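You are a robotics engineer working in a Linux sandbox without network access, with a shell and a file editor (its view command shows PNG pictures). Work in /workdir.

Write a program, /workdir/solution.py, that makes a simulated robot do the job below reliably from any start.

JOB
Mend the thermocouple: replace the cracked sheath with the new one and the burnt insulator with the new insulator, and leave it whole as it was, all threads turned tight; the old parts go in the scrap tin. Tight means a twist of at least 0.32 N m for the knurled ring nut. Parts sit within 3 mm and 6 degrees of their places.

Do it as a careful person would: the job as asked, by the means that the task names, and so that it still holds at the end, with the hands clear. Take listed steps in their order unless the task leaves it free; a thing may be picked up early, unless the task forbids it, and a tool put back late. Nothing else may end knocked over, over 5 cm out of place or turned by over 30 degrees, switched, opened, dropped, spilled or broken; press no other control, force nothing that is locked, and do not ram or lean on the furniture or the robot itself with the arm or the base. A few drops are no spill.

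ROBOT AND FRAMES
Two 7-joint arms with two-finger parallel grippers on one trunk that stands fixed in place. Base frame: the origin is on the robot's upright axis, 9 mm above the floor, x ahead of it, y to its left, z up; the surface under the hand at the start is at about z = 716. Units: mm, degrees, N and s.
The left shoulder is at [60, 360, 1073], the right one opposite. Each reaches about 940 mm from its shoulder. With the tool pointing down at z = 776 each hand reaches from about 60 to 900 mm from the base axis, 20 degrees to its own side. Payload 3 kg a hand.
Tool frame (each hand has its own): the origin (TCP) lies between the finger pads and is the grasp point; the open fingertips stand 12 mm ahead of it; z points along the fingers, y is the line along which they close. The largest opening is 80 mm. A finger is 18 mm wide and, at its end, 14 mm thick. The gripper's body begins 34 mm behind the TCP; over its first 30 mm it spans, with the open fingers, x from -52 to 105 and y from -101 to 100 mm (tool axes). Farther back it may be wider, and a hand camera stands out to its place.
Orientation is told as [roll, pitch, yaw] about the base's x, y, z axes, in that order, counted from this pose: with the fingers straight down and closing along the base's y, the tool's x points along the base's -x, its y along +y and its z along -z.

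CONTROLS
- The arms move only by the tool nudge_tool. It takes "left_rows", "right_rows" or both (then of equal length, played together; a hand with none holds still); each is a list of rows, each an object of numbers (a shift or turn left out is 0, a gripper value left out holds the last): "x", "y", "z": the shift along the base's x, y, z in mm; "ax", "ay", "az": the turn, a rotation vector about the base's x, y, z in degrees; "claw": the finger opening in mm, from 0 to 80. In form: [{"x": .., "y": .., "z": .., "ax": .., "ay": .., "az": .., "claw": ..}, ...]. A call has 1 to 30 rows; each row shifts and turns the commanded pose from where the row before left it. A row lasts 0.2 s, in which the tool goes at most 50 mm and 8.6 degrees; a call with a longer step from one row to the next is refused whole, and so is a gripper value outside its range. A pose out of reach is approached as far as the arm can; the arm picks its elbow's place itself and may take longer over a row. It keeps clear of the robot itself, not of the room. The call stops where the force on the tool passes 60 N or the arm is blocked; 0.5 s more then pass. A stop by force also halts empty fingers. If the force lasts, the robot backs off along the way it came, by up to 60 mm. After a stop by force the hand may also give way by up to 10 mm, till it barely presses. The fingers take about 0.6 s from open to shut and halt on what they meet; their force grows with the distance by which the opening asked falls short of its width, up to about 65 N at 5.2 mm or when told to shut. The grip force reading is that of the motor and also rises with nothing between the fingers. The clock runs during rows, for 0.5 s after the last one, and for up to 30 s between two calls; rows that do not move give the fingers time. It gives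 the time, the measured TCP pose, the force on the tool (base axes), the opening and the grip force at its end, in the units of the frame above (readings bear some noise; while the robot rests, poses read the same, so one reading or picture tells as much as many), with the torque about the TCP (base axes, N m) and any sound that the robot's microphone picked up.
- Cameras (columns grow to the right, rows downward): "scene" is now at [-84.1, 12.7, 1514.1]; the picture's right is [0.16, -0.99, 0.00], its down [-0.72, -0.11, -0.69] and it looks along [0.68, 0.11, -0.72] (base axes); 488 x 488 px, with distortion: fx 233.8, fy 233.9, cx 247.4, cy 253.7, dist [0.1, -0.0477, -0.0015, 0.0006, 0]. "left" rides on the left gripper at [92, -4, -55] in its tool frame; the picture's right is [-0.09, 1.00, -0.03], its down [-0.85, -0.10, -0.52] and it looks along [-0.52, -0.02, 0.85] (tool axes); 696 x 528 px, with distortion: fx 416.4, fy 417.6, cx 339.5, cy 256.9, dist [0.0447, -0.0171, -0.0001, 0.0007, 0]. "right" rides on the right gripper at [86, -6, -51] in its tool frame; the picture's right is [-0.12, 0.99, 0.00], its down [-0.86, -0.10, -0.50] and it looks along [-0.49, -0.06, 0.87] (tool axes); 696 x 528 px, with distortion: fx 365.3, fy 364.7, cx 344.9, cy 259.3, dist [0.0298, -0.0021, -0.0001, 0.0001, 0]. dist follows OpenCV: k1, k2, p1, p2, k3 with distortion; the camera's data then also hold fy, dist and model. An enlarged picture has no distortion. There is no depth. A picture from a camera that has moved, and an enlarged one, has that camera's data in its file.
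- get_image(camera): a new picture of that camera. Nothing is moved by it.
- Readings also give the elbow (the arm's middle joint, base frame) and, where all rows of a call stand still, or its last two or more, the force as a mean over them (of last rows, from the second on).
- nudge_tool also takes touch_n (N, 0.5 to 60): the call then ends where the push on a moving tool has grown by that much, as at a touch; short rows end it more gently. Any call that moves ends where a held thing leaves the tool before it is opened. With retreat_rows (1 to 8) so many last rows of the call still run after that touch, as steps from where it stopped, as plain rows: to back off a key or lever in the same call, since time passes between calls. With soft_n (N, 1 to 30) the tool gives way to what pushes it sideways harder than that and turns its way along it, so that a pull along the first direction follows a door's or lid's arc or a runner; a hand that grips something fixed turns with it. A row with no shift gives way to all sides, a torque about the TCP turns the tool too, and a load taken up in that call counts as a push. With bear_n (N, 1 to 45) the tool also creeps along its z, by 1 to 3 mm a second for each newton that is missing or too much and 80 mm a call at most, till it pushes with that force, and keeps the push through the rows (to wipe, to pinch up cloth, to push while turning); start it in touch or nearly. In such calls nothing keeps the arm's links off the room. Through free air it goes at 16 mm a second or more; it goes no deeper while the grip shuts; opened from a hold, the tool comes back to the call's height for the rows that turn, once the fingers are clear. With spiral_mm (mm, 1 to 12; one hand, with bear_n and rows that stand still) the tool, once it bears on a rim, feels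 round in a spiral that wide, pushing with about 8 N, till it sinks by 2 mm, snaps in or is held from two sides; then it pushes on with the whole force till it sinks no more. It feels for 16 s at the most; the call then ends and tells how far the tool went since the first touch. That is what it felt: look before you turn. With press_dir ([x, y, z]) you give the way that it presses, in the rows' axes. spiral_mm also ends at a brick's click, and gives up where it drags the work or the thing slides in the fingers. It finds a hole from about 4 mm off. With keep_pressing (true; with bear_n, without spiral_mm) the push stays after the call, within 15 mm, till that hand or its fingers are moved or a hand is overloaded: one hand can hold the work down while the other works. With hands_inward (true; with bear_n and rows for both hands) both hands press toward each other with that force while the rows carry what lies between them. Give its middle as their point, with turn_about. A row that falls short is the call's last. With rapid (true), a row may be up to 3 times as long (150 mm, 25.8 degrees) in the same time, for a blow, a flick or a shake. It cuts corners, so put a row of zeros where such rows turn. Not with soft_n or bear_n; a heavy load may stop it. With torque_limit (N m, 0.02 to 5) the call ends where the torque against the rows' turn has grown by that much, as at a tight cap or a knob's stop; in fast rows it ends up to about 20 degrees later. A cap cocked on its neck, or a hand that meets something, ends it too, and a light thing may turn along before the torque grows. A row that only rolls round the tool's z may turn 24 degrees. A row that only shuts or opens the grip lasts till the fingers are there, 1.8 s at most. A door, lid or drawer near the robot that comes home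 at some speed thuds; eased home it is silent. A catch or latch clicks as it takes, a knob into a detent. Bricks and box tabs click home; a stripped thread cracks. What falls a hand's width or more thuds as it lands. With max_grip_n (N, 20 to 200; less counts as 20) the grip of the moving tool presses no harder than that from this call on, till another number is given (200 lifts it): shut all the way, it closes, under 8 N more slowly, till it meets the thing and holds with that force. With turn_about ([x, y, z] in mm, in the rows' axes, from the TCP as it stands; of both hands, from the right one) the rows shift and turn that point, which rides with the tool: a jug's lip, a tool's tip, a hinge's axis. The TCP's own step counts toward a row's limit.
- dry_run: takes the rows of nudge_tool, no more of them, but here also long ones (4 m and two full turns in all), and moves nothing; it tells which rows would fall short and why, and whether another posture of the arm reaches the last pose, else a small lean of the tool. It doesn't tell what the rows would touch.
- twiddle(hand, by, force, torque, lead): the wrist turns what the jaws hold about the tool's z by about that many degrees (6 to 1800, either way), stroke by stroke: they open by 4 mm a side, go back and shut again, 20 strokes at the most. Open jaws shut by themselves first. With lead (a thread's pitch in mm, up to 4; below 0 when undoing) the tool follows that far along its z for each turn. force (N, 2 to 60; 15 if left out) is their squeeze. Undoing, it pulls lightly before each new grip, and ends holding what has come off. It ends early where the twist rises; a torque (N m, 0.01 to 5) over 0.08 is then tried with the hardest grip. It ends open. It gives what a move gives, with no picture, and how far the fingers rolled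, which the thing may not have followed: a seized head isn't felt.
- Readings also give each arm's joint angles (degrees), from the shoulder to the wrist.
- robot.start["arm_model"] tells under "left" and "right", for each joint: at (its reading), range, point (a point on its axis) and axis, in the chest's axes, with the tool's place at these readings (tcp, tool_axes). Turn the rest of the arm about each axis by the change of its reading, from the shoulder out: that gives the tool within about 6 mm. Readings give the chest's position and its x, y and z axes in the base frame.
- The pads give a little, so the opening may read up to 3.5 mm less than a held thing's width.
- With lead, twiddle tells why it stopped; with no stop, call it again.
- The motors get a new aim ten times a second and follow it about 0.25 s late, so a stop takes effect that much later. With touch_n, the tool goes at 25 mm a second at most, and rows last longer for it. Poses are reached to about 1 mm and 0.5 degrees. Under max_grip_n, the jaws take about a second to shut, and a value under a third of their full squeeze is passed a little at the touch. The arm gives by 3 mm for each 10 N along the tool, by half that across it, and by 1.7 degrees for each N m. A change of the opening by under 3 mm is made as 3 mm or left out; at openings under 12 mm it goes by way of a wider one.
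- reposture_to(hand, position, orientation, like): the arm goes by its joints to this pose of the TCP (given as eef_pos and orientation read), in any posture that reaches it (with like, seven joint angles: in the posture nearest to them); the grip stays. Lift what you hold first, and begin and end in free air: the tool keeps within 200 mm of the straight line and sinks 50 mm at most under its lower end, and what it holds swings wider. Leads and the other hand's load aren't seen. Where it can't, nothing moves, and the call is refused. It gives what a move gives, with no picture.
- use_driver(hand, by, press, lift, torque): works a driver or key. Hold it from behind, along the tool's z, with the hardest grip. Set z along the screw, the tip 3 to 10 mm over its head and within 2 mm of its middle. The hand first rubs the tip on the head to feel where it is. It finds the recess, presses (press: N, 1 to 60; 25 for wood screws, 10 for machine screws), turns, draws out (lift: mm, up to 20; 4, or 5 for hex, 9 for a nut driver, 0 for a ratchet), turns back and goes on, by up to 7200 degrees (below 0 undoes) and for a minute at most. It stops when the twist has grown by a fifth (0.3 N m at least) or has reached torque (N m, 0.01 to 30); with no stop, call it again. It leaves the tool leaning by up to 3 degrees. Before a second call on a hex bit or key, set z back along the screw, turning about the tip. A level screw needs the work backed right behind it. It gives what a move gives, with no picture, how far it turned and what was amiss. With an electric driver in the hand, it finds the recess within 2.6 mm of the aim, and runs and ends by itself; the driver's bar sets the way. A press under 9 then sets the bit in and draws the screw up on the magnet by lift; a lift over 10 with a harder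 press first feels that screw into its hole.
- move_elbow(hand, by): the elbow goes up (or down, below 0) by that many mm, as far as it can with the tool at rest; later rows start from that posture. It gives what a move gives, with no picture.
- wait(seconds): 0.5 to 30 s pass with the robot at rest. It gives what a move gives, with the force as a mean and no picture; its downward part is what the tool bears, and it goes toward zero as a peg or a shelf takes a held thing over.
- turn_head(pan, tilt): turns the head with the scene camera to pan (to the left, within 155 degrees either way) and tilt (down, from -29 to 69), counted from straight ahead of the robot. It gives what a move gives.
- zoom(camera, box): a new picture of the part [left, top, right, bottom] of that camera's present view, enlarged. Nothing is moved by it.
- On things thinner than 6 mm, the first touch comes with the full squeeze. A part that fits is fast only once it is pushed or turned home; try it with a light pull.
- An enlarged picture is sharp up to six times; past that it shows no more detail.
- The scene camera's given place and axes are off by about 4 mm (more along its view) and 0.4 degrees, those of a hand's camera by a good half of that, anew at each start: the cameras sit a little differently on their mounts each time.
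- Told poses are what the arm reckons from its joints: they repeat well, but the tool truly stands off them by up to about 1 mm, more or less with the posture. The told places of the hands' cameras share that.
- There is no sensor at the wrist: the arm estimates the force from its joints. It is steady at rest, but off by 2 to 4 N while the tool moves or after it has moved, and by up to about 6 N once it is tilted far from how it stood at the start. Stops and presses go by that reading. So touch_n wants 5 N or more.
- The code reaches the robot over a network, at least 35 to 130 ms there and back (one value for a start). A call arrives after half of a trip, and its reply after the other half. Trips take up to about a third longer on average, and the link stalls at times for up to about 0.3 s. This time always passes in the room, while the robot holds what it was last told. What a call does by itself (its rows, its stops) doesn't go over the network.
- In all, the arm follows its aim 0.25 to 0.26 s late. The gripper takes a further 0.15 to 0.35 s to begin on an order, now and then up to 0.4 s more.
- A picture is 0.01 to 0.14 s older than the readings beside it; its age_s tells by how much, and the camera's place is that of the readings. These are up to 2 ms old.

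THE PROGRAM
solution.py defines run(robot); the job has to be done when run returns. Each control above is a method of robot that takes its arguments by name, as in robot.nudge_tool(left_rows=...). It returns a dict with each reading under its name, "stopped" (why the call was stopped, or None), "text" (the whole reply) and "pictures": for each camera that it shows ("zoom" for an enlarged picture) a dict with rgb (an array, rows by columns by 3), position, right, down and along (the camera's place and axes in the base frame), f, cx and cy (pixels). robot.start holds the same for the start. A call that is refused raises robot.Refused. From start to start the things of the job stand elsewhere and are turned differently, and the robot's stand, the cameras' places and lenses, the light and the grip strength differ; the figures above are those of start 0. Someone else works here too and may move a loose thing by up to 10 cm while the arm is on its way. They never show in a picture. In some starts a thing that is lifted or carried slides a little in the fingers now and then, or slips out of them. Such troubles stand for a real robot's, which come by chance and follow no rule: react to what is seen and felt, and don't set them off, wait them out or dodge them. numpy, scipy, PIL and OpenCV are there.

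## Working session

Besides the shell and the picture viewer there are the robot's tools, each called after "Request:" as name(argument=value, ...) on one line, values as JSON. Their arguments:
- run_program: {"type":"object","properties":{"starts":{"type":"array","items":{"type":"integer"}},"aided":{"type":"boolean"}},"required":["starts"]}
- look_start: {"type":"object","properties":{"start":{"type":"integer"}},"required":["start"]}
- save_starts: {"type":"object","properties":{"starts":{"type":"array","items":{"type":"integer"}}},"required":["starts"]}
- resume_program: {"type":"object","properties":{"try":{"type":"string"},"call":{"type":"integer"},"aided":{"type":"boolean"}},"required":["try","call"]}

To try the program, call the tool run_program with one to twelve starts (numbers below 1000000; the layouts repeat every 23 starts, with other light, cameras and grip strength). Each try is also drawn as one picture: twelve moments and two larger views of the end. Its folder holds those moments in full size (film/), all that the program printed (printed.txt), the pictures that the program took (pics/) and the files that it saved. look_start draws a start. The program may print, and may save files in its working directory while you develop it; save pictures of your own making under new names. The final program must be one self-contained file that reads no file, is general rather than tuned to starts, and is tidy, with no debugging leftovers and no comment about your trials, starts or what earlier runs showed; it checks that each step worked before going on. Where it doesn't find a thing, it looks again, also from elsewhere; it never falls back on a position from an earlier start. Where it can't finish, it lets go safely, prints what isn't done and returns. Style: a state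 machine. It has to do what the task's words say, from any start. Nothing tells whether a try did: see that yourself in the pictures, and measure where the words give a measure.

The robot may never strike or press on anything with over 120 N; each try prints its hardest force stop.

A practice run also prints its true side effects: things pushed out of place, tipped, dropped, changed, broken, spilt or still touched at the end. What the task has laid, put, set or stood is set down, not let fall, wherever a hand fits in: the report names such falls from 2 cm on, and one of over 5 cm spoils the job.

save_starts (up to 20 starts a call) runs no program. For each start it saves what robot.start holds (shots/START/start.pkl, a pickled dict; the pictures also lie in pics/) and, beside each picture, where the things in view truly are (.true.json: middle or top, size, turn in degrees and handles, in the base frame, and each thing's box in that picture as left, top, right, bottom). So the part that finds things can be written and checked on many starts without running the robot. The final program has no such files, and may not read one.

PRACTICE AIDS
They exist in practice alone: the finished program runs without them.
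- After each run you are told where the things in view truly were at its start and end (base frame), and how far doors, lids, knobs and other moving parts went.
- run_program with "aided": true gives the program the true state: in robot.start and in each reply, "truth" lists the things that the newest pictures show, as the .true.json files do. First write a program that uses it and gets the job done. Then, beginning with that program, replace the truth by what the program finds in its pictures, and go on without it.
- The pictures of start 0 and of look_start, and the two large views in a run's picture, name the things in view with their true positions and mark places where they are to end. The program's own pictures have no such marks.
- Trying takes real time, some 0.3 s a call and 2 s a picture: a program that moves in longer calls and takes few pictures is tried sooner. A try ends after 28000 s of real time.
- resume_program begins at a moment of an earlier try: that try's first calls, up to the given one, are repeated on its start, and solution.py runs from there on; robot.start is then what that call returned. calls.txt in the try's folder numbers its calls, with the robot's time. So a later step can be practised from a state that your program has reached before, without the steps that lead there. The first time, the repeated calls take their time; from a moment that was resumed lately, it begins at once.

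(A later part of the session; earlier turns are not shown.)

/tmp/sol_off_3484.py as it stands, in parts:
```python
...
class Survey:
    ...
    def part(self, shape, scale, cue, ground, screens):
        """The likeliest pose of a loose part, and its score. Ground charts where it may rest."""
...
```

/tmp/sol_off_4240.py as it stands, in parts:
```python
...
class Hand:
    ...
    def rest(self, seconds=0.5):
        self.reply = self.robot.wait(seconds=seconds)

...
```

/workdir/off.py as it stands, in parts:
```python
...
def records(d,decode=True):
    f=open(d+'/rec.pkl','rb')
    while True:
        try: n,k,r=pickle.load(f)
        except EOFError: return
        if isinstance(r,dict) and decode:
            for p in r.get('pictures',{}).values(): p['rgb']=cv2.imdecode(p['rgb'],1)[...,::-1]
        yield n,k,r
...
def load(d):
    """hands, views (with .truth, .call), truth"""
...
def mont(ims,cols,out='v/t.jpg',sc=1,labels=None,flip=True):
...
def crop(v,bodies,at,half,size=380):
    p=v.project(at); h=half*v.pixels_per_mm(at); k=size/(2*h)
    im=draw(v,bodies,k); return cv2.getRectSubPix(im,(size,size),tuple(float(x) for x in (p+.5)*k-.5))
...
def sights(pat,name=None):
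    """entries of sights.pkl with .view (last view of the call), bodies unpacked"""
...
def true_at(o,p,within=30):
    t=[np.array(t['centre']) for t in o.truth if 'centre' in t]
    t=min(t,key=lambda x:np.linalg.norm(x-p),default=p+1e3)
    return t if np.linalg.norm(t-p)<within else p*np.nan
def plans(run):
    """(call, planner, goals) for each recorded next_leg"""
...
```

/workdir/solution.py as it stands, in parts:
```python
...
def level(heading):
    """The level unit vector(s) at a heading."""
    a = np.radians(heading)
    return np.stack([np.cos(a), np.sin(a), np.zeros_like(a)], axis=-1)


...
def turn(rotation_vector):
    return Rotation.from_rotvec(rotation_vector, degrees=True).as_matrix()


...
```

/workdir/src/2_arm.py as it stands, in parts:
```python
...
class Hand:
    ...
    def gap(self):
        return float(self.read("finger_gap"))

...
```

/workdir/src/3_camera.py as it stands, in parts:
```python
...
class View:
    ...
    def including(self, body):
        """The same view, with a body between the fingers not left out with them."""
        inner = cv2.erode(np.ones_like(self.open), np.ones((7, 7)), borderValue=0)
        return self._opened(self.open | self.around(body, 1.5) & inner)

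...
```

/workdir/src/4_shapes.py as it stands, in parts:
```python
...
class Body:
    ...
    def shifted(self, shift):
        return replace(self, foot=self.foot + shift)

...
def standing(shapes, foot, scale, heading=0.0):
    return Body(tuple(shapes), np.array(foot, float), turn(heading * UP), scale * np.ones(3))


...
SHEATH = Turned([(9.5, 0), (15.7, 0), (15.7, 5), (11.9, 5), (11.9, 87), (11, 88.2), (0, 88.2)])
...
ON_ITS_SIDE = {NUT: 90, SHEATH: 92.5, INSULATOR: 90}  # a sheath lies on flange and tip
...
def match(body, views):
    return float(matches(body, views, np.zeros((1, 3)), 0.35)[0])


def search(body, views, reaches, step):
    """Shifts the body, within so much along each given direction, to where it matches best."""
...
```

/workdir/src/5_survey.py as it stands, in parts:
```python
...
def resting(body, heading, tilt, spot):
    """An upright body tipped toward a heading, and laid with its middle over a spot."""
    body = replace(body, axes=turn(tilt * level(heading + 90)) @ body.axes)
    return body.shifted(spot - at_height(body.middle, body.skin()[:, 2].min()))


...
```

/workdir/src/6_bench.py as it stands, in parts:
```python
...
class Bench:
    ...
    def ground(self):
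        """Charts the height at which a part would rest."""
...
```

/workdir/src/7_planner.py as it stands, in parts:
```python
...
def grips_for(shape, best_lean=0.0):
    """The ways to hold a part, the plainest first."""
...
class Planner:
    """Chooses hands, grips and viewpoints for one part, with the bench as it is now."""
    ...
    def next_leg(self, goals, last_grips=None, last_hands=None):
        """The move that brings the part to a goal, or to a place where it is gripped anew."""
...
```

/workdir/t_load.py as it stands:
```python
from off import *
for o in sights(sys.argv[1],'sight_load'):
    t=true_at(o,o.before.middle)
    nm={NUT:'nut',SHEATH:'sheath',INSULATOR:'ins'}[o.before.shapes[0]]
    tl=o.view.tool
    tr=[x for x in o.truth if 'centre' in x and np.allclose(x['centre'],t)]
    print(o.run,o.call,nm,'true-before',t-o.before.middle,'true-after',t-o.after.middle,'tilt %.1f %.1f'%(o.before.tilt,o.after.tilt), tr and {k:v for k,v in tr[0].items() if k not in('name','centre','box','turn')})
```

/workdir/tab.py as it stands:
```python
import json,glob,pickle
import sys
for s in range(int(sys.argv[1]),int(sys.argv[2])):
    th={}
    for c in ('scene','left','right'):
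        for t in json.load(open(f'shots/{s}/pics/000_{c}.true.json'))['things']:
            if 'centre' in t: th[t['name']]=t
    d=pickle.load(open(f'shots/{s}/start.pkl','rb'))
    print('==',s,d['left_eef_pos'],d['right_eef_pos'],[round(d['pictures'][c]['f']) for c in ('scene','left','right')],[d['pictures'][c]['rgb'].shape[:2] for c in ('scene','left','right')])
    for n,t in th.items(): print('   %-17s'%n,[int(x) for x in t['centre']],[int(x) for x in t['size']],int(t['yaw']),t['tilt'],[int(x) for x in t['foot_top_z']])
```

View /workdir/v/a.jpg

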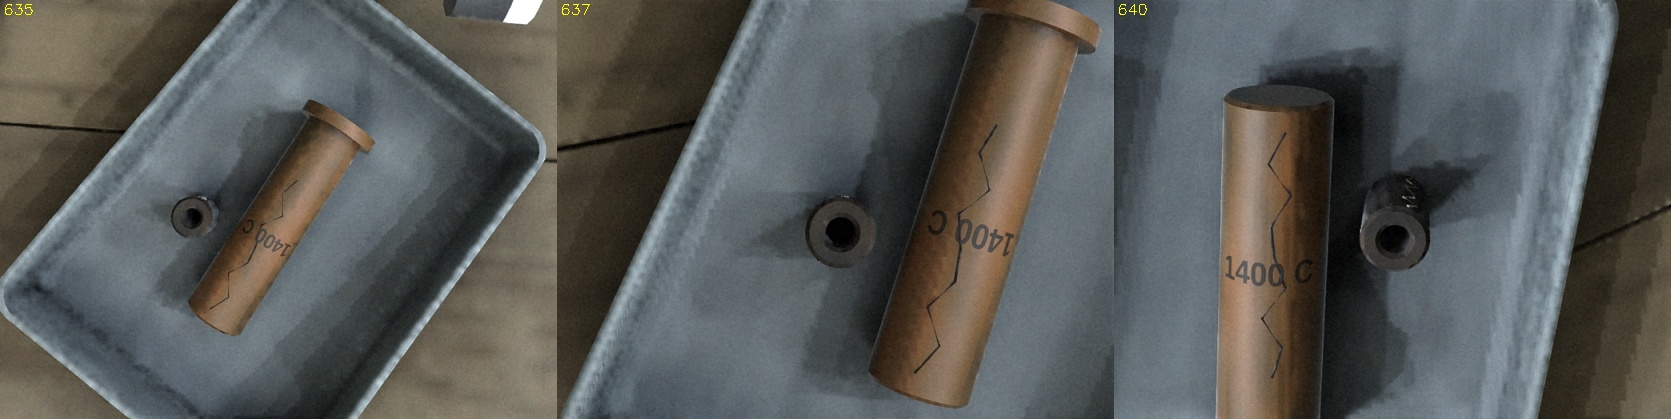

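```bash
cd /workdir && cat > t2.py <<'EOF'
from off import *
for run in ('018_start9','018_start12'):
    prev={}; c=-1
    for n,k,r in records('runs/'+run,False):
        if not isinstance(r,dict): print('refused',r); continue
        c+=1
        if n=='move_elbow' and c<330:
            s=k['hand']; print(c,s[0],np.round(prev[s+'_joint angles']),np.round(r[s+'_joint angles']),np.array(r[s+'_eef_pos'])-prev[s+'_eef_pos'],'%.1fs'%(r['time_s']-prev['time_s']),r['stopped'],round(r[s+'_elbow'][2]-prev[s+'_elbow'][2]))
            last=r
        if 'left_eef_pos' in r: prev=r
print(last['text'][:300], '...', last['text'][-300:])
EOF
./py t2.py; ./lg 018_start19 275 300 260; ./py show.py 018_start19 26 40 | grep zoom
```

```text
20 r [ -5.  58.  42.  60. -20.  69. -78.] [  6.  52.  21.  61.  -1.  68. -86.] [-0.6  1.7 -0.1] 1.2s None 16
27 l [ -0.  55.  32.  61. -11.  68. -82.] [  6.  52.  21.  61.  -1.  68. -86.] [ 0.1 -0.1  0. ] 1.1s None 7
76 l [ 41.  60. -23.  79. -85.   8. -61.] [ 36.  59. -14.  78. -92.  13. -61.] [ 0.1 -0.3  0.4] 1.0s None 5
117 l [ 41.  60. -22.  79. -86.   8. -60.] [ 34.  58. -12.  79. -94.  14. -60.] [0.1 0.2 0.1] 1.0s None 6
182 l [ 41.  60. -22.  79. -86.   9. -61.] [ 35.  58. -13.  79. -92.  14. -61.] [ 0.3 -0.2  0.5] 1.1s None 6
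255 l [  50.   49.  -22.   92. -129.   41.  -18.] [  46.   48.  -17.   92. -131.   43.  -20.] [0.1 0.1 0.4] 1.0s None 4
19 l [  6.  51.  31.  65. -11.  62. -60.] [ 11.  49.  21.  65.  -2.  62. -64.] [-0.1 -0.3  0.1] 1.1s None 7
29 r [ -9.  25.  28. 108.  -8.  36. -23.] [  9.  23.  10. 108.   5.  36. -32.] [ 0.1  0.4 -0.4] 1.2s None 5
36 r [  6. -37. -30. 142. -18.  72.  16.] [-14. -32. -14. 143.  -8.  69.   7.] [-0.2  0.9 -0.4] 1.4s None 14
60 r [  5.  54.  23.  86. 105.   7.  44.] [ 11.  53.  15.  87. 107.  11.  47.] [0.2 0.  0.2] 1.0s None 7
69 r [  5.  54.  23.  86. 106.   7.  43.] [ 10.  53.  16.  87. 108.  11.  46.] [ 0.5 -0.4  1. ] 1.0s None 6
78 r [  6.  54.  22.  86. 106.   7.  43.] [ 10.  53.  16.  86. 108.  11.  46.] [ 0.2 -0.1  0.6] 1.0s None 6
87 r [  4.  55.  24.  85. 106.   6.  42.] [ 10.  53.  16.  86. 108.  10.  46.] [ 0.1 -0.4  0. ] 1.0s None 7
96 r [  5.  54.  23.  86. 104.   7.  45.] [ 10.  53.  16.  87. 106.  11.  48.] [ 0.2 -0.4  0.2] 1.0s None 6
105 r [  5.  54.  23.  86. 105.   6.  44.] [ 10.  53.  16.  87. 107.  10.  46.] [ 0.3 -0.5  0.8] 1.0s None 6
114 r [  5.  54.  23.  86. 105.   7.  44.] [ 10.  53.  16.  87. 107.  10.  47.] [ 0.3 -0.1  0.5] 1.0s None 6
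123 r [  6.  54.  22.  86. 105.   7.  45.] [ 11.  52.  15.  87. 107.  11.  48.] [0.4 0.1 0.3] 1.0s None 5
136 r [  4.  54.  24.  86. 105.   6.  43.] [ 10.  53.  17.  87. 107.  10.  46.] [0.1 0.5 0.2] 1.0s None 7
147 r [  5.  54.  23.  86. 104.   7.  45.] [  9.  53.  18.  87. 106.  10.  47.] [0.2 0.  0.5] 1.0s None 5
160 r [  5.  54.  23.  86. 105.   7.  45.] [ 10.  52.  16.  87. 107.  11.  47.] [0.1 0.5 0. ] 1.0s None 6
179 r [  4.  55.  25.  86. 104.   5.  44.] [  9.  53.  18.  87. 106.   9.  46.] [ 0.5 -0.9  0.4] 1.1s None 7
192 r [  4.  54.  24.  86. 104.   6.  45.] [  9.  53.  17.  87. 106.  10.  48.] [0.2 0.3 0. ] 1.0s None 7
205 r [  5.  54.  23.  86. 104.   6.  45.] [  9.  52.  17.  87. 106.  10.  47.] [-0.1  0.2  0.3] 1.0s None 6
224 r [  4.  54.  24.  86. 105.   6.  43.] [  9.  52.  18.  87. 107.  10.  46.] [0.1 0.  0.4] 1.0s None 7
237 r [  5.  54.  23.  86. 105.   6.  44.] [ 10.  52.  16.  87. 107.  11.  47.] [ 0.  -0.1  0.3] 1.0s None 6
315 l [ 15.  60.  24.  54.  -7.  62. -60.] [ 22.  58.  11.  54.   5.  62. -65.] [1.  1.5 0. ] 1.1s None 6
327 l [ -3. -34. -23. 143. -14.  70.  12.] [-12. -33. -16. 143.  -9.  69.   8.] [ 0.   0.1 -0.1] 1.0s None 5
time_s: 624.6
left_eef_pos: [390.2, 550.1, 1113.5]
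left_orientation: [-0.3, -0.2, 30.0]
left_wrist_force: [-1.9, -0.6, -0.1]
left_ft_torque: [0.07, -0.22, 0.1]
left_finger_gap: 39.2
left_finger_force: 0.1
left_joint angles: [-11.7, -32.9, -16.0, 143.1, -8.9, 68.8, 8.1]
left_elbow: [-46.8, 361.0, 138 ... e: [0.18, -0.13, 0.0]
right_finger_gap: 30.2
right_finger_force: 0.0
right_joint angles: [-21.7, -31.6, -7.2, 143.0, -4.1, 68.8, 3.3]
right_elbow: [-33.0, -334.1, 1385.1]
chest position: [-0.1, -0.2, 1073.0]
chest axes: [[1.0, 0.0, 0.0], [0.0, 1.0, 0.0], [0.0, 0.0, 1.0]]
head pan, tilt: [-1.3, 31.2]
 #278 sight_load(right) in tool: top [0.2 0.4 -5.7] axis lean -0.1 y 0.1 m[0.26, 0.58, 0.58]
 #283 set_down(right) goal B([750 -384.9 730.9]) dz -2.0 m[0.26, 0.58, 0.58]
== RESTACK #283 t=526 cpu=30
 #283 next_leg((B([769.6 -85.6 828.6])), (20 items), None) -> RAISED
Setback while threading on the new insulator and those above it: no hand has a way to move the new insulator
== RECOVER #283 t=526 cpu=30
== RESTACK #300 t=554 cpu=35
 #300 next_leg((B([769.6 -85.6 828.6])), (20 items), None) -> RAISED
Setback while threading on the new insulator and those above it: no hand has a way to move the new insulator
== RECOVER #300 t=554 cpu=36
27 zoom {'camera': 'right', 'box': [197, 104, 509, 340]}
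30 zoom {'camera': 'right', 'box': [197, 104, 508, 341]}
33 zoom {'camera': 'right', 'box': [197, 105, 507, 341]}
38 zoom {'camera': 'left', 'box': [146, 59, 516, 340]}
```

View /workdir/v/t.jpg

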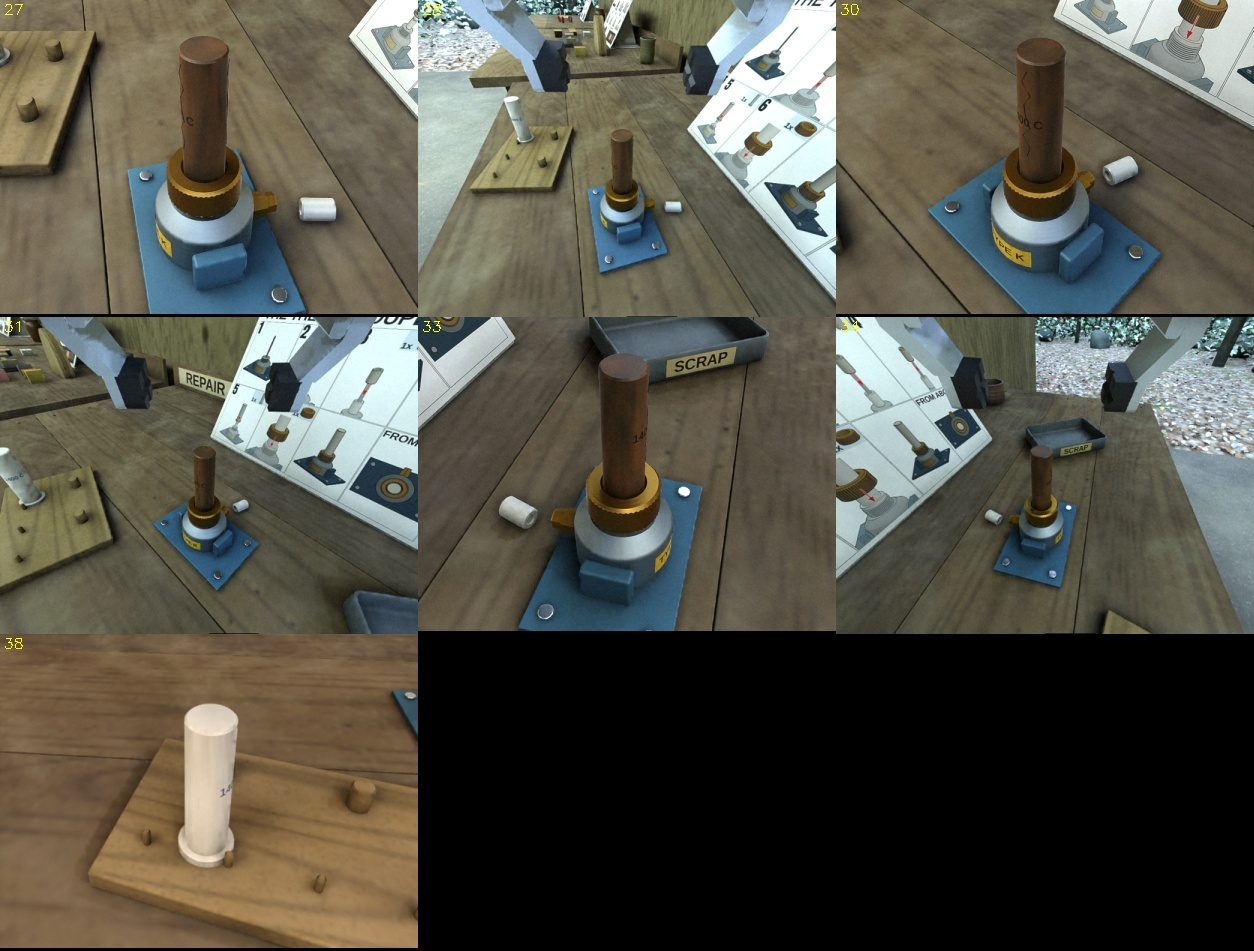

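```bash
cd /workdir && cat > t2.py <<'EOF'
from off import *
ims=[];lab=[]
for run,call in (('018_start3',190),('018_start5',171),('018_start8',334)):
    for o in sights(run,'sight_load'):
        if o.call==call:
            v=o.view.including(o.before)
            t=o.before.shifted(true_at(o,o.before.middle)-o.before.middle)
            for b,n in ((o.before,'before'),(o.after,'after'),(t,'true')):
                ims.append(crop(v,[b],o.before.middle,34,420)); lab.append('%s %s %.2f'%(o.run,n,match(b,[v])))
mont(ims,3,labels=lab)
EOF
./py t2.py; ./lg 018_start3 186 196; ./py tab.py 2>/dev/null | head -30 | cut -c1-200
```

```text
 #186 comes_off() -> True [801.3 218 780.2] gap 42.2 F[2.8 1.8 0.8] T[-0.13, 0.05, 0.08] err[-0.3 0.3 -0.3] q[25 66 -7 60 -46 70 -60]
 #190 sight_load(left) in tool: top [2.3 0.7 -3.5] axis lean 57.5 y -0.1 m[0.77, 0.64, 0.77]
 #195 set_down(left) goal B([590 562 729.8]) dz 2.9 m[0.77, 0.64, 0.77]
== SCRAP_SHEATH #195 t=366 cpu=24
 #195 next_leg((48 items), None, None) -> Leg(5.7 left (82, 13, (0, 0, 0)) S(2.6 [802 218 858] h-75/l82.0 q[-5 57 3 80 91 75 43]) -> S(1.4 [729 40 746] h135/l-10.5 q[30 57 -6 83 16 31 -30]) 
```

View /workdir/v/t.jpg

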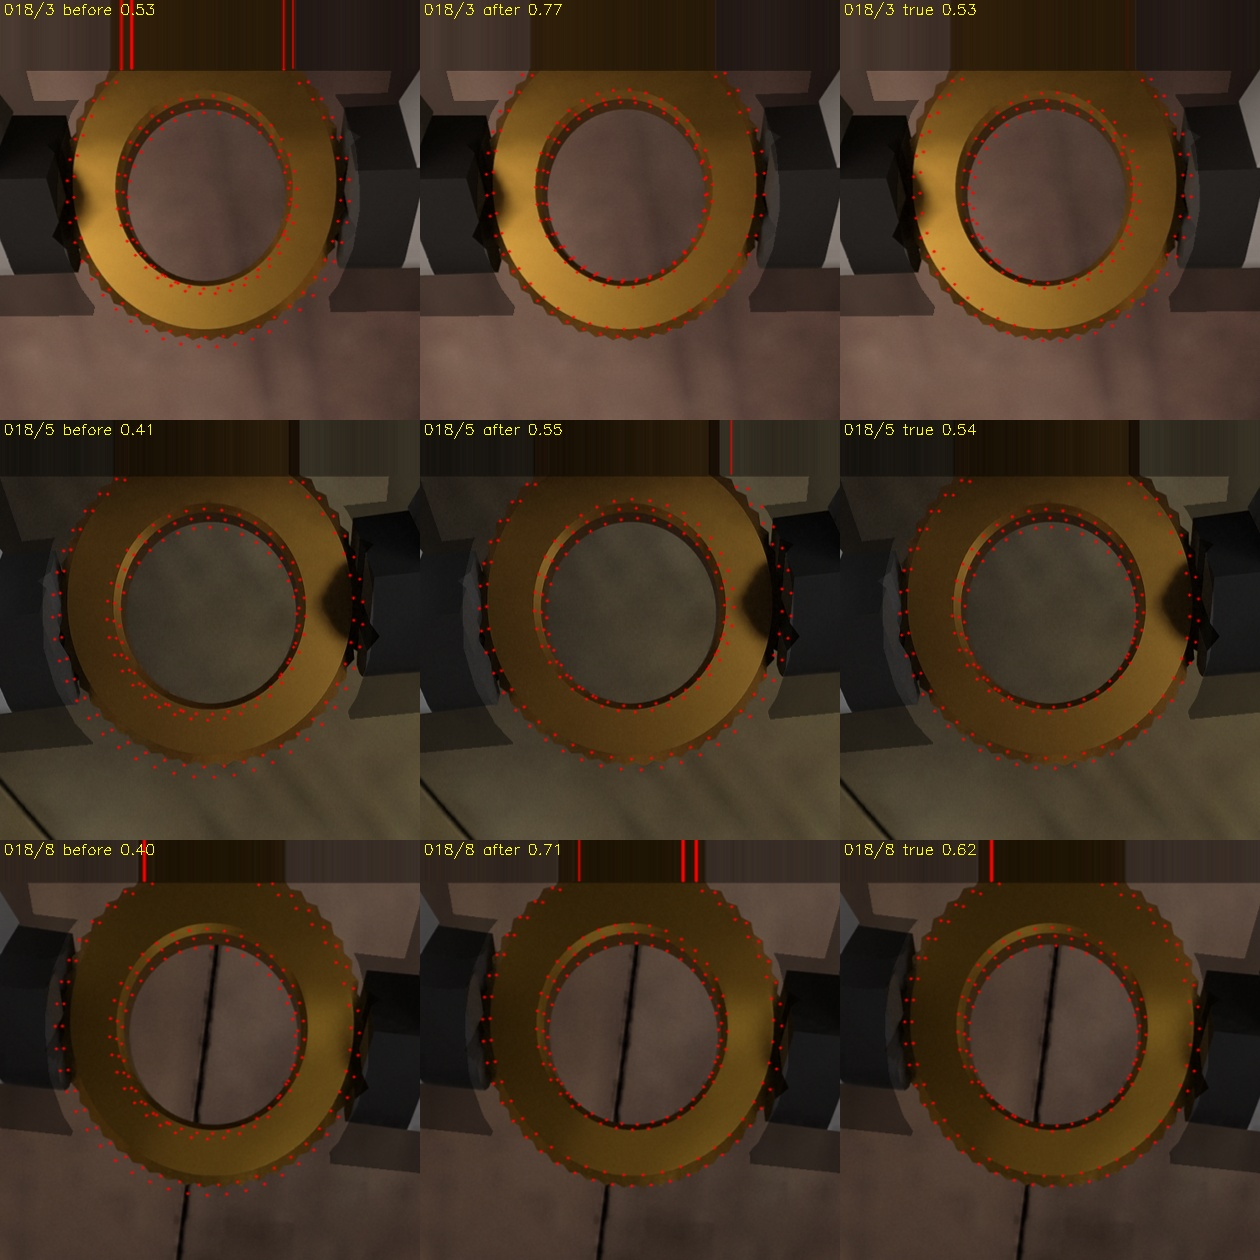

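```bash
cd /workdir && cat > t_thread.py <<'EOF'
import re,sys,glob
for d in sorted(glob.glob('runs/'+sys.argv[1])):
    st=None; un=0; ti=0; z=[]; rest=[]; last=[]; rise=None
    for l in open(d+'/log.txt'):
        if l.startswith('=='): st=l.split()[1]
        m=re.search(r'stroke\([-\d., ]+\) -> \(([-\d.]+), (\w+).*?\[\s*[-\d.]+\s+[-\d.]+\s+([\d.]+)\s*\] gap.*? T\[.*?, .*?, (.*?)\]',l)
        if m:
            a=float(m[1])
            if st=='UNDO_NUT': un+=a; z0=z[0] if z else float(m[3])-a/360; z=[z0]
            else: ti+=a; last.append((round(a),m[2][0],float(m[4]))); zf=float(m[3])
        m=re.search(r'thread_on\(\w+\) -> ([-\d.]+)',l)
        if m and st=='FIT_NUT': rest.append(float(m[1]))
        m=re.search(r'sight_seat.*ring nut.* -> ([-\d.]+)',l)
        if m and st=='VERIFY': rise=float(m[1])
    if last: print(d[5:],'undo %.2f tight %.2f'%(un/360,-ti/360),'rest',rest,'foot end-home %.1f'%(zf-z[0]),'rise',rise,last[-4:])
EOF
python t_thread.py '01[78]*'; ./py show.py 018_start5 161 170 | cut -c1-200
```

```text
017_start0 undo 6.57 tight 6.36 rest [5.97] foot end-home -0.5 rise -1.03 [(-55, 'N', 0.18), (-55, 'N', -0.11), (-19, 's', 0.37), (-8, 's', -0.65)]
017_start1 undo 6.12 tight 6.43 rest [8.24] foot end-home 1.9 rise -1.48 [(-50, 'N', -0.15), (-49, 'N', 0.39), (-10, 's', 0.35), (-7, 's', -0.18)]
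017_start2 undo 5.59 tight 5.47 rest [3.61] foot end-home -1.5 rise -0.36 [(-65, 'N', 0.27), (-65, 'N', 0.24), (-18, 's', -0.64), (-1, 's', -0.18)]
017_start4 undo 5.61 tight 5.54 rest [4.69] foot end-home -0.9 rise -0.39 [(-74, 'N', 0.21), (-75, 'N', 0.37), (-55, 's', -0.94), (0, 's', -0.07)]
017_start7 undo 6.03 tight 5.98 rest [6.46] foot end-home 0.8 rise -2.12 [(-74, 'N', 0.27), (-74, 'N', 0.32), (-63, 's', 0.39), (-5, 's', 0.55)]
018_start10 undo 7.16 tight 7.04 rest [6.41] foot end-home -0.5 rise -0.38 [(-60, 'N', -0.09), (-60, 'N', -0.14), (-20, 's', -0.14), (-1, 's', -1.08)]
018_start12 undo 7.23 tight 7.15 rest [8.2] foot end-home 0.9 rise -1.84 [(-65, 'N', 0.15), (-65, 'N', 0.11), (-34, 's', -1.03), (-3, 's', -0.97)]
018_start3 undo 5.01 tight 5.21 rest [3.03] foot end-home -1.9 rise -0.12 [(-29, 'N', 0.64), (-29, 'N', 0.79), (-11, 's', 0.52), (-12, 's', -0.2)]
018_start5 undo 5.25 tight 5.17 rest [5.33] foot end-home 0.3 rise -1.69 [(-90, 'N', -0.24), (-90, 'N', -0.23), (-46, 's', -0.23), (-19, 's', -0.39)]
018_start6 undo 7.35 tight 7.33 rest [7.28] foot end-home -0.2 rise 0.71 [(-65, 'N', -0.13), (-65, 'N', -0.2), (-38, 's', -0.54), (-9, 's', -0.63)]
018_start8 undo 7.28 tight 7.22 rest [5.88] foot end-home -1.6 rise 0.63 [(-55, 'N', 0.24), (-55, 'N', -0.07), (-14, 's', -0.42), (-1, 's', -0.53)]
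018_start9 undo 5.99 tight 6.00 rest [4.08] foot end-home -1.3 rise -0.12 [(-49, 'N', -0.14), (-49, 'N', -0.3), (-20, 's', -1.16), (-1, 's', -1.26)]
161 nudge_tool l 10 rows sum [ 2.9 -1.   0.2  0.   0.  69.9] claw [] {}
     t328 [739.7, 351.1, 802.9] [0.2, 49.8, -74.8] F[1.0, -1.6, -0.2] T[0.06, -0.24, -0.16] gap 45.9 
162 nudge_tool l 2 rows sum [0. 0. 4. 0. 0. 0.] claw [] {}
     t330 [739.6, 351.1, 803.0] [0.3, 49.8, -74.9] F[6.1, -1.9, -9.0] T[0.07, -0.31, -0.18] gap 45.9 
163 nudge_tool l 1 rows sum [ 0.  0. -4.  0.  0.  0.] claw [] {}
     t330 [739.7, 351.1, 802.9] [0.3, 49.8, -74.9] F[0.4, 0.1, -0.2] T[0.0, -0.24, -0.16] gap 45.9 
164 nudge_tool l 1 rows sum [0 0 0 0 0 0] claw [56.3238885187819] {}
     t331 [739.5, 351.6, 802.8] [0.3, 49.8, -74.9] F[0.7, 0.3, -1.1] T[0.06, -0.07, -0.13] gap 55.9 
165 nudge_tool l 10 rows sum [ -2.9   1.    0.    0.    0.  -69.9] claw [] {}
     t334 [736.5, 352.7, 802.7] [0.0, 50.0, -145.2] F[-0.1, 0.7, -0.7] T[-0.08, 0.04, -0.18] gap 55.9 
166 nudge_tool l 1 rows sum [0 0 0 0 0 0] claw [0.0] {}
     t335 [736.7, 352.5, 802.8] [0.0, 50.0, -145.2] F[-0.3, 0.6, -0.6] T[-0.08, 0.05, -0.18] gap 44.9 
167 nudge_tool l 10 rows sum [ 2.9 -1.1  0.2  0.   0.  69.9] claw [] {}
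     t338 [739.8, 351.7, 802.9] [0.1, 49.8, -75.1] F[-0.9, 0.5, -0.3] T[0.11, -0.22, -0.04] gap 44.9 
168 nudge_tool l 2 rows sum [0. 0. 4. 0. 0. 0.] claw [] {}
     t339 [739.3, 351.8, 806.5] [0.2, 49.8, -75.1] F[0.7, 0.9, -3.8] T[0.26, -0.17, 0.06] gap 44.9 
169 nudge_tool l 21 rows sum [  0.    0.  101.8   0.    0.    0. ] claw [] {'touch_n': 45}
     t344 [739.0, 352.0, 908.2] [0.2, 49.8, -75.1] F[-1.3, 1.3, -4.3] T[0.1, -0.01, -0.3] gap 44.9 
170 nudge_tool l 16 rows sum [-128.9    0.2 -115.7    2.1    3.3  -44.8] claw [] {}
     t348 [610.2, 352.1, 792.7] [0.2, 50.1, -119.8] F[0.5, 1.0, -2.0] T[0.04, -0.1, -0.05] gap 44.5 
```

```bash
cd /workdir
for d in runs/01[78]*; do grep -c "stopped in row.*torque" $d/log.txt; done | tr '\n' ' '; cat > t2.py <<'EOF'
from off import *
import collections
keys=collections.Counter()
for d in sorted(glob.glob('runs/018*')):
    c=-1
    for n,k,r in records(d,False):
        if not isinstance(r,dict): continue
        c+=1
        for q in r:
            keys[q]+=1
            if 'sound' in q or 'hear' in q or 'micro' in q: print(d,c,r[q])
print(keys)
EOF
./py t2.py; python - <<'EOF'
import json,glob,numpy as np
for s in range(23):
    T={}
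    for f in glob.glob('/workdir/shots/%d/**/*.true.json'%s,recursive=True):
        j=json.load(open(f)); j=j if isinstance(j,list) else j.get('things',j)
        for t in j:
            if 'centre' in t: T[t['name']]=t
    n=np.array(T['knurled ring nut']['centre']) if 'knurled ring nut' in T else np.zeros(3)
    print(s,n[:2],*[(k[:3],[int(v) for v in T[k]['centre'][:2]],int(np.linalg.norm((T[k]['centre']-n)[:2]))) for k in ('insulator','sheath','peg board') if k in T])
EOF
```

```text
2 2 2 0 2 0 0 2 2 2 0 3 2 2 2 2 Counter({'stopped': 5192, 'text': 5192, 'truth': 5192, 'pictures': 5192, 'time_s': 4544, 'left_eef_pos': 4544, 'left_orientation': 4544, 'left_wrist_force': 4544, 'left_ft_torque': 4544, 'left_finger_gap': 4544, 'left_finger_force': 4544, 'left_joint angles': 4544, 'left_elbow': 4544, 'right_eef_pos': 4544, 'right_orientation': 4544, 'right_wrist_force': 4544, 'right_ft_torque': 4544, 'right_finger_gap': 4544, 'right_finger_force': 4544, 'right_joint angles': 4544, 'right_elbow': 4544, 'chest position': 4544, 'chest axes': 4544, 'head pan, tilt': 4544, "left joints allow a turn about the tool's z of": 2245, 'left_mean force': 2150, 'right_mean force': 2150, "right joints allow a turn about the tool's z of": 2132, 'taken': 283, 'right hand out of reach, approached as far as the arm can': 86, 'left hand out of reach, approached as far as the arm can': 73, 'stopped in row 8 (right hand)': 15, '3.37 times; it has an f, cx and cy of its own': 13, '1.99 times; it has an f, cx and cy of its own': 12, 'stopped in row 13 (left hand)': 10, '3.39 times; it has an f, cx and cy of its own': 10, 'stopped in row 8 (left hand)': 9, '1.49 times; it has an f, cx and cy of its own': 9, '1.54 times; it has an f, cx and cy of its own': 9, 'arm_model': 8, 'stopped in row 14 (left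 hand)': 8, 'stopped in row 6 (left hand)': 8, '1.44 times; it has an f, cx and cy of its own': 8, '1.91 times; it has an f, cx and cy of its own': 7, '1.92 times; it has an f, cx and cy of its own': 7, '1.85 times; it has an f, cx and cy of its own': 7, '2.92 times; it has an f, cx and cy of its own': 7, '3.41 times; it has an f, cx and cy of its own': 6, '1.66 times; it has an f, cx and cy of its own': 6, '2.08 times; it has an f, cx and cy of its own': 6, 'stopped in row 3 (left hand)': 6, '1.67 times; it has an f, cx and cy of its own': 6, '1.86 times; it has an f, cx and cy of its own': 6, '1.48 times; it has an f, cx and cy of its own': 6, '3.17 times; it has an f, cx and cy of its own': 6, '2.14 times; it has an f, cx and cy of its own': 5, '2.04 times; it has an f, cx and cy of its own': 5, '1.53 times; it has an f, cx and cy of its own': 5, '2.03 times; it has an f, cx and cy of its own': 5, '1.87 times; it has an f, cx and cy of its own': 5, 'stopped in row 6 (right hand)': 5, '1.00 times; it has an f, cx and cy of its own': 5, '2.09 times; it has an f, cx and cy of its own': 5, '3.38 times; it has an f, cx and cy of its own': 5, '1.63 times; it has an f, cx and cy of its own': 5, '1.83 times; it has an f, cx and cy of its own': 5, '2.01 times; it has an f, cx and cy of its own': 5, '2.15 times; it has an f, cx and cy of its own': 4, '2.07 times; it has an f, cx and cy of its own': 4, '3.13 times; it has an f, cx and cy of its own': 4, 'stopped in row 3 (right hand)': 4, '2.00 times; it has an f, cx and cy of its own': 4, '2.10 times; it has an f, cx and cy of its own': 4, 'stopped in row 7 (left hand)': 4, '1.81 times; it has an f, cx and cy of its own': 4, '1.68 times; it has an f, cx and cy of its own': 4, 'stopped in row 7 (right hand)': 3, '1.12 times; it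 has an f, cx and cy of its own': 3, '2.02 times; it has an f, cx and cy of its own': 3, '1.52 times; it has an f, cx and cy of its own': 3, '1.97 times; it has an f, cx and cy of its own': 3, '1.98 times; it has an f, cx and cy of its own': 3, '1.32 times; it has an f, cx and cy of its own': 3, '2.22 times; it has an f, cx and cy of its own': 3, '2.74 times; it has an f, cx and cy of its own': 3, '1.09 times; it has an f, cx and cy of its own': 3, '3.08 times; it has an f, cx and cy of its own': 3, '1.51 times; it has an f, cx and cy of its own': 3, '1.33 times; it has an f, cx and cy of its own': 3, 'stopped in row 9 (left hand)': 3, '2.73 times; it has an f, cx and cy of its own': 3, '1.13 times; it has an f, cx and cy of its own': 3, '1.89 times; it has an f, cx and cy of its own': 3, '2.90 times; it has an f, cx and cy of its own': 3, '2.06 times; it has an f, cx and cy of its own': 3, '2.18 times; it has an f, cx and cy of its own': 2, 'stopped in row 5 (right hand)': 2, 'stopped in row 14 (right hand)': 2, '3.03 times; it has an f, cx and cy of its own': 2, '1.16 times; it has an f, cx and cy of its own': 2, '1.37 times; it has an f, cx and cy of its own': 2, '1.62 times; it has an f, cx and cy of its own': 2, '2.05 times; it has an f, cx and cy of its own': 2, '3.10 times; it has an f, cx and cy of its own': 2, '2.98 times; it has an f, cx and cy of its own': 2, 'stopped in row 4 (left hand)': 2, '2.91 times; it has an f, cx and cy of its own': 2, '2.56 times; it has an f, cx and cy of its own': 2, '1.43 times; it has an f, cx and cy of its own': 2, '2.16 times; it has an f, cx and cy of its own': 2, '3.46 times; it has an f, cx and cy of its own': 2, '2.82 times; it has an f, cx and cy of its own': 2, '1.84 times; it has an f, cx and cy of its own': 2, '1.26 times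; it has an f, cx and cy of its own': 2, '1.57 times; it has an f, cx and cy of its own': 2, '1.42 times; it has an f, cx and cy of its own': 2, '3.21 times; it has an f, cx and cy of its own': 2, '3.19 times; it has an f, cx and cy of its own': 2, '3.07 times; it has an f, cx and cy of its own': 2, '1.29 times; it has an f, cx and cy of its own': 1, '2.95 times; it has an f, cx and cy of its own': 1, '1.65 times; it has an f, cx and cy of its own': 1, 'stopped in row 13 (right hand)': 1, '1.36 times; it has an f, cx and cy of its own': 1, '1.94 times; it has an f, cx and cy of its own': 1, '1.70 times; it has an f, cx and cy of its own': 1, '3.52 times; it has an f, cx and cy of its own': 1, '3.22 times; it has an f, cx and cy of its own': 1, 'stopped in row 4 (right hand)': 1, '3.43 times; it has an f, cx and cy of its own': 1, '3.42 times; it has an f, cx and cy of its own': 1, '1.01 times; it has an f, cx and cy of its own': 1, '3.40 times; it has an f, cx and cy of its own': 1, '2.99 times; it has an f, cx and cy of its own': 1, '3.14 times; it has an f, cx and cy of its own': 1, '2.89 times; it has an f, cx and cy of its own': 1, '2.76 times; it has an f, cx and cy of its own': 1, '1.75 times; it has an f, cx and cy of its own': 1, '2.21 times; it has an f, cx and cy of its own': 1, '3.57 times; it has an f, cx and cy of its own': 1, '2.31 times; it has an f, cx and cy of its own': 1, '1.72 times; it has an f, cx and cy of its own': 1, '2.23 times; it has an f, cx and cy of its own': 1, '2.11 times; it has an f, cx and cy of its own': 1, '1.24 times; it has an f, cx and cy of its own': 1, '3.47 times; it has an f, cx and cy of its own': 1, '1.95 times; it has an f, cx and cy of its own': 1, '1.80 times; it has an f, cx and cy of its own': 1, '2.94 times; it has an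 f, cx and cy of its own': 1, '1.19 times; it has an f, cx and cy of its own': 1, '1.10 times; it has an f, cx and cy of its own': 1, '3.02 times; it has an f, cx and cy of its own': 1, '2.84 times; it has an f, cx and cy of its own': 1, '2.71 times; it has an f, cx and cy of its own': 1, '1.35 times; it has an f, cx and cy of its own': 1, '1.14 times; it has an f, cx and cy of its own': 1, '2.19 times; it has an f, cx and cy of its own': 1, '3.06 times; it has an f, cx and cy of its own': 1, '1.39 times; it has an f, cx and cy of its own': 1, '1.21 times; it has an f, cx and cy of its own': 1, '1.71 times; it has an f, cx and cy of its own': 1, '2.93 times; it has an f, cx and cy of its own': 1, 'stopped in row 5 (left hand)': 1, '1.06 times; it has an f, cx and cy of its own': 1, '1.05 times; it has an f, cx and cy of its own': 1, '1.34 times; it has an f, cx and cy of its own': 1, '2.75 times; it has an f, cx and cy of its own': 1, '1.60 times; it has an f, cx and cy of its own': 1, '1.18 times; it has an f, cx and cy of its own': 1, '3.31 times; it has an f, cx and cy of its own': 1, '3.00 times; it has an f, cx and cy of its own': 1, '2.12 times; it has an f, cx and cy of its own': 1, '1.03 times; it has an f, cx and cy of its own': 1, '2.87 times; it has an f, cx and cy of its own': 1, '3.18 times; it has an f, cx and cy of its own': 1, '3.09 times; it has an f, cx and cy of its own': 1, '1.82 times; it has an f, cx and cy of its own': 1, '3.27 times; it has an f, cx and cy of its own': 1, '2.13 times; it has an f, cx and cy of its own': 1, '3.01 times; it has an f, cx and cy of its own': 1})
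0 [787.  62.] ('ins', [591, 337], 337) ('she', [854, 221], 172) ('peg', [628, 281], 270)
1 [785. -13.] ('ins', [677, 255], 288) ('she', [749, 251], 266) ('peg', [818, 203], 218)
2 [755.  50.] ('ins', [616, 107], 150) ('she', [636, 199], 190) ('peg', [618, 202], 204)
3 [802. 218.] ('ins', [659, 318], 174) ('she', [795, 351], 133)
4 [747. -98.] ('ins', [678, 185], 291) ('she', [811, 221], 325) ('peg', [804, 184], 287)
5 [739. 354.] ('ins', [817, 322], 84) ('she', [675, 481], 142)
6 [772. 146.] ('ins', [751, 271], 126) ('she', [698, 99], 87) ('peg', [716, 426], 285)
7 [ 776. -203.] ('ins', [839, -265], 88) ('she', [645, -13], 230)
8 [760. -35.] ('ins', [791, 223], 259) ('she', [683, 7], 87) ('peg', [760, 187], 222)
9 [766.   7.] ('ins', [832, 186], 190) ('she', [647, 190], 218) ('peg', [702, 300], 299)
10 [772. -74.] ('ins', [697, -27], 88) ('she', [771, 290], 364) ('peg', [789, 252], 326)
11 [750.  70.] ('ins', [699, 245], 182) ('she', [683, 187], 134) ('peg', [743, 365], 295)
12 [763. -87.] ('ins', [824, 246], 338) ('she', [857, 77], 189) ('peg', [728, 270], 358)
13 [791. 111.] ('ins', [751, 233], 128) ('she', [679, 360], 273)
14 [755. -22.] ('ins', [625, 131], 200) ('she', [632, 272], 318) ('peg', [709, 271], 296)
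15 [760.  36.] ('ins', [753, 154], 118) ('she', [687, 0], 81) ('peg', [675, 295], 272)
16 [735. 138.] ('ins', [536, 390], 321) ('she', [722, 239], 101) ('peg', [654, 428], 301)
17 [791. 127.] ('ins', [685, 130], 106) ('she', [755, 247], 125) ('peg', [727, 414], 294)
18 [754. 105.] ('ins', [700, 218], 125) ('she', [682, 82], 75)
19 [770. -86.] ('ins', [848, -92], 78) ('she', [622, 147], 276) ('peg', [636, 103], 231)
20 [805.  68.] ('ins', [828, 359], 291) ('she', [720, 35], 91) ('peg', [779, 347], 280)
21 [770. -33.] ('ins', [571, 205], 310) ('she', [629, 164], 242) ('peg', [631, 171], 246)
22 [757. -57.] ('ins', [628, 186], 275) ('she', [816, 96], 163) ('peg', [736, 163], 221)
```

```bash
cd /workdir && cat > t2.py <<'EOF'
from off import *
import re
out=[]
for d in sorted(glob.glob('runs/018*')):
    c=-1; L=[]
    for n,k,r in records(d,False):
        if not isinstance(r,dict): continue
        c+=1
        for q in r:
            if 'out of reach' in q:
                s=q.split()[0]; L.append((c,s[0],str(r[q])[:110],np.round(r[s+'_joint angles'])))
        t=r['text']
        if re.search('thud|crack|click|heard|sound',t.split('truth')[0]): print(d,c,'SOUND',t.split('head pan')[-1][-200:].replace('\n','|'))
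    print(d,len(L),[l[0] for l in L][:40]); [print('   ',*l) for l in L[:2]+L[-1:]]
EOF
./py t2.py | cut -c1-260
```

```text
runs/018_start10 20 [19, 26, 42, 48, 57, 70, 79, 124, 133, 146, 165, 184, 203, 216, 235, 254, 278, 326, 406, 455]
    19 l row 1 [ 18.  44.   9.  75.   6.  52. -54.]
    26 r row 1 [  2.  48.  17.  66.   3.  68. -93.]
    455 l row 1 [  21.   57.   22.   53.  -26.   59. -153.]
runs/018_start12 30 [19, 29, 36, 60, 69, 78, 87, 96, 105, 114, 123, 136, 147, 160, 179, 192, 205, 224, 237, 315, 327, 379, 432, 445, 454, 479, 488, 497, 526, 535]
    19 l row 1 [ 11.  49.  21.  65.  -2.  62. -64.]
    29 r row 1 [  9.  23.  10. 108.   5.  36. -32.]
    535 r row 1 [ 4. 69. 12. 56. 40. 71. 60.]
runs/018_start19 21 [19, 26, 36, 50, 63, 72, 85, 94, 107, 120, 129, 146, 165, 178, 197, 216, 235, 311, 353, 377, 403]
    19 l row 1 [ 17.  53.  12.  57.   5.  64. -67.]
    26 r row 1 [  2.  34.  15.  90.   7.  50. -66.]
    403 l row 1 [-13. -32. -15. 143.  -8.  69.   7.]
runs/018_start3 17 [21, 33, 59, 68, 81, 94, 111, 124, 137, 152, 177, 271, 294, 299, 332, 504, 521]
    21 r row 1 [ 19.  50.  24.  58. -13.  61. -22.]
    33 l row 1 [ -10.   56.   23.   51.   -4.   78. -100.]
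    521 l row 1 [-11. -33. -16. 143.  -9.  69.   8.]
runs/018_start5 17 [9, 31, 54, 79, 104, 129, 194, 234, 309, 317, 345, 385, 469, 486, 507, 520, 538]
    9 r row 1 [-12. -33. -15. 143.  -9.  69.   8.]
    31 l row 1 [ -23.   46.   24.   66.   -5.   79. -124.]
    538 l row 1 [-23. -32.  -6. 143.  -4.  68.   3.]
runs/018_start6 29 [21, 29, 161, 168, 175, 182, 189, 285, 300, 333, 347, 351, 354, 357, 364, 472, 501, 514, 527, 544, 557, 574, 583, 612, 625, 638, 655, 668, 709]
    21 r row 1 [ 16.  53.  24.  60. -10.  59. -42.]
    29 l row 1 [  -4.   55.   22.   52.   -4.   80. -109.]
    709 l row 1 [-12. -33. -16. 143.  -9.  69.   8.]
runs/018_start8 11 [19, 26, 33, 38, 114, 189, 298, 376, 386, 407, 699]
    19 l row 1 [  9.  43.  18.  74.   2.  59. -70.]
    26 r row 1 [ 16.  38.   2.  79.  16.  59. -81.]
    699 r row 1 [-10. -33. -17. 143. -10.  69.   9.]
runs/018_start9 14 [20, 27, 76, 117, 182, 255, 616, 707, 750, 807, 850, 949, 957, 994]
    20 r row 1 [  6.  52.  21.  61.  -1.  68. -86.]
    27 l row 1 [  6.  52.  21.  61.  -1.  68. -86.]
    994 r row 1 [-10. -33. -17. 143. -10.  69.   9.]
```

```bash
cd /workdir && cat par && cat > t_mc.py <<'EOF'
from off import *
runs=['017_start0','017_start1','017_start2','018_start3','017_start4','018_start5','018_start6','017_start7','018_start8','018_start9','018_start10','018_start12','018_start19']
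rng=np.random.default_rng(1)
for run in runs[int(sys.argv[1])::2]:
    done=set()
    for call,pl,goals in plans(run):
        nm=pl.part.name
        if nm not in('new insulator','new sheath') or nm in done: continue
        done.add(nm); b=pl.bench; sh=pl.part.shape; g=b.ground(); row=[]; t=time.time()
        for lying in (0,1):
            for a in (-90,-45,-20,0,20,45,90,180):
                spot=b.head.foot+80*level(a); spot[2]=b.floor
                body=standing([sh],spot,b.scale)
                if lying:
                    h=rng.uniform(0,360)
                    if sh is SHEATH: spot=spot+35*abs(np.cos(np.radians(h-a)))*level(a)
                    body=resting(body,h,ON_ITS_SIDE[sh],spot)
                pl.part.body=body; p=Planner(b,pl.hands,pl.part)
                grips=[x for x in grips_for(sh,15 if sh is SHEATH else 30) if -30<x.lean<45]
                try: l=p.next_leg(goals,grips); row.append('%3.0f'%l.cost)
                except Setback: row.append('  X')
            row.append('|')
        print(run[4:].ljust(8),b.head.foot[:2].round(),nm[4:7],*row,'%.0fs'%(time.time()-t),flush=True)
EOF
./par t_mc.py
```

```text
#!/bin/bash
export OMP_NUM_THREADS=1; ./py $1 0 > /tmp/o0 & ./py $1 1 >/tmp/o1; wait; sort -n -s /tmp/o0 /tmp/o1
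start6   [772. 146.] ins   4   6   6   8   7   6   4   5 |   X   X   X   X   X   X   X   X | 7s
start6   [772. 146.] she   3   3   3   3   3   3   3   3 |   9   X   X   X   X   X   9   X | 9s
start8   [761. -34.] ins  12   5   8  15   X  14   5   7 |   X   X   X   X   X   X   X   X | 12s
start8   [761. -34.] she   3   4   4   4   4   3   3   2 |   X  11   X   X   X   X   X   X | 9s
start10  [772. -74.] ins   4   7  10   X   X  14   4   6 |   X   X   X   X   X   X   X   X | 8s
start10  [772. -74.] she   3   3   3   4   4   3   2   3 |   9   X   X   X   X   X   X   X | 7s
start19  [770. -86.] ins   3   5   5   7   9   7   4   3 |   X   X   X   X   X   X   X   X | 8s
start3   [802. 218.] ins   9  10  11  11  11  12   9   5 |   X   X   X   X   X   X   X   X | 11s
start3   [802. 218.] she   2   3   3   3   3   3   2   2 |   X   X   X   X   X   X   9   9 | 7s
start5   [739. 354.] ins   4   5   8   9   8   8   5   8 |   X   X   X   X   X   X   X   X | 9s
start5   [739. 354.] she   2   2   2   2   2   2   2   2 |  10   8  11   X   X   X   X   X | 8s
start7   [ 775. -202.] ins   3   3   7   8   6   8   3   4 |   X   X   X   X   X   X   X   X | 5s
start7   [ 775. -202.] she   2   2   3   3   3   2   2   2 |  10   X   X   X   X  11   X   X | 7s
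start9   [766.   7.] ins   5  11   X   X   X  13   6   4 |   X   X   X   X   X   X   X   X | 7s
start9   [766.   7.] she   4   4   5   5   4   3   3   3 |  13   X   X   X   X   X  11  10 | 12s
start12  [763. -87.] ins   3   4   6   7   7   7   4   3 |   X   X   X   X   X   X   X   X | 7s
start12  [763. -87.] she   3   3   3   4   4   3   3   2 |  10  11   X   X   X   X   X   X | 9s
```

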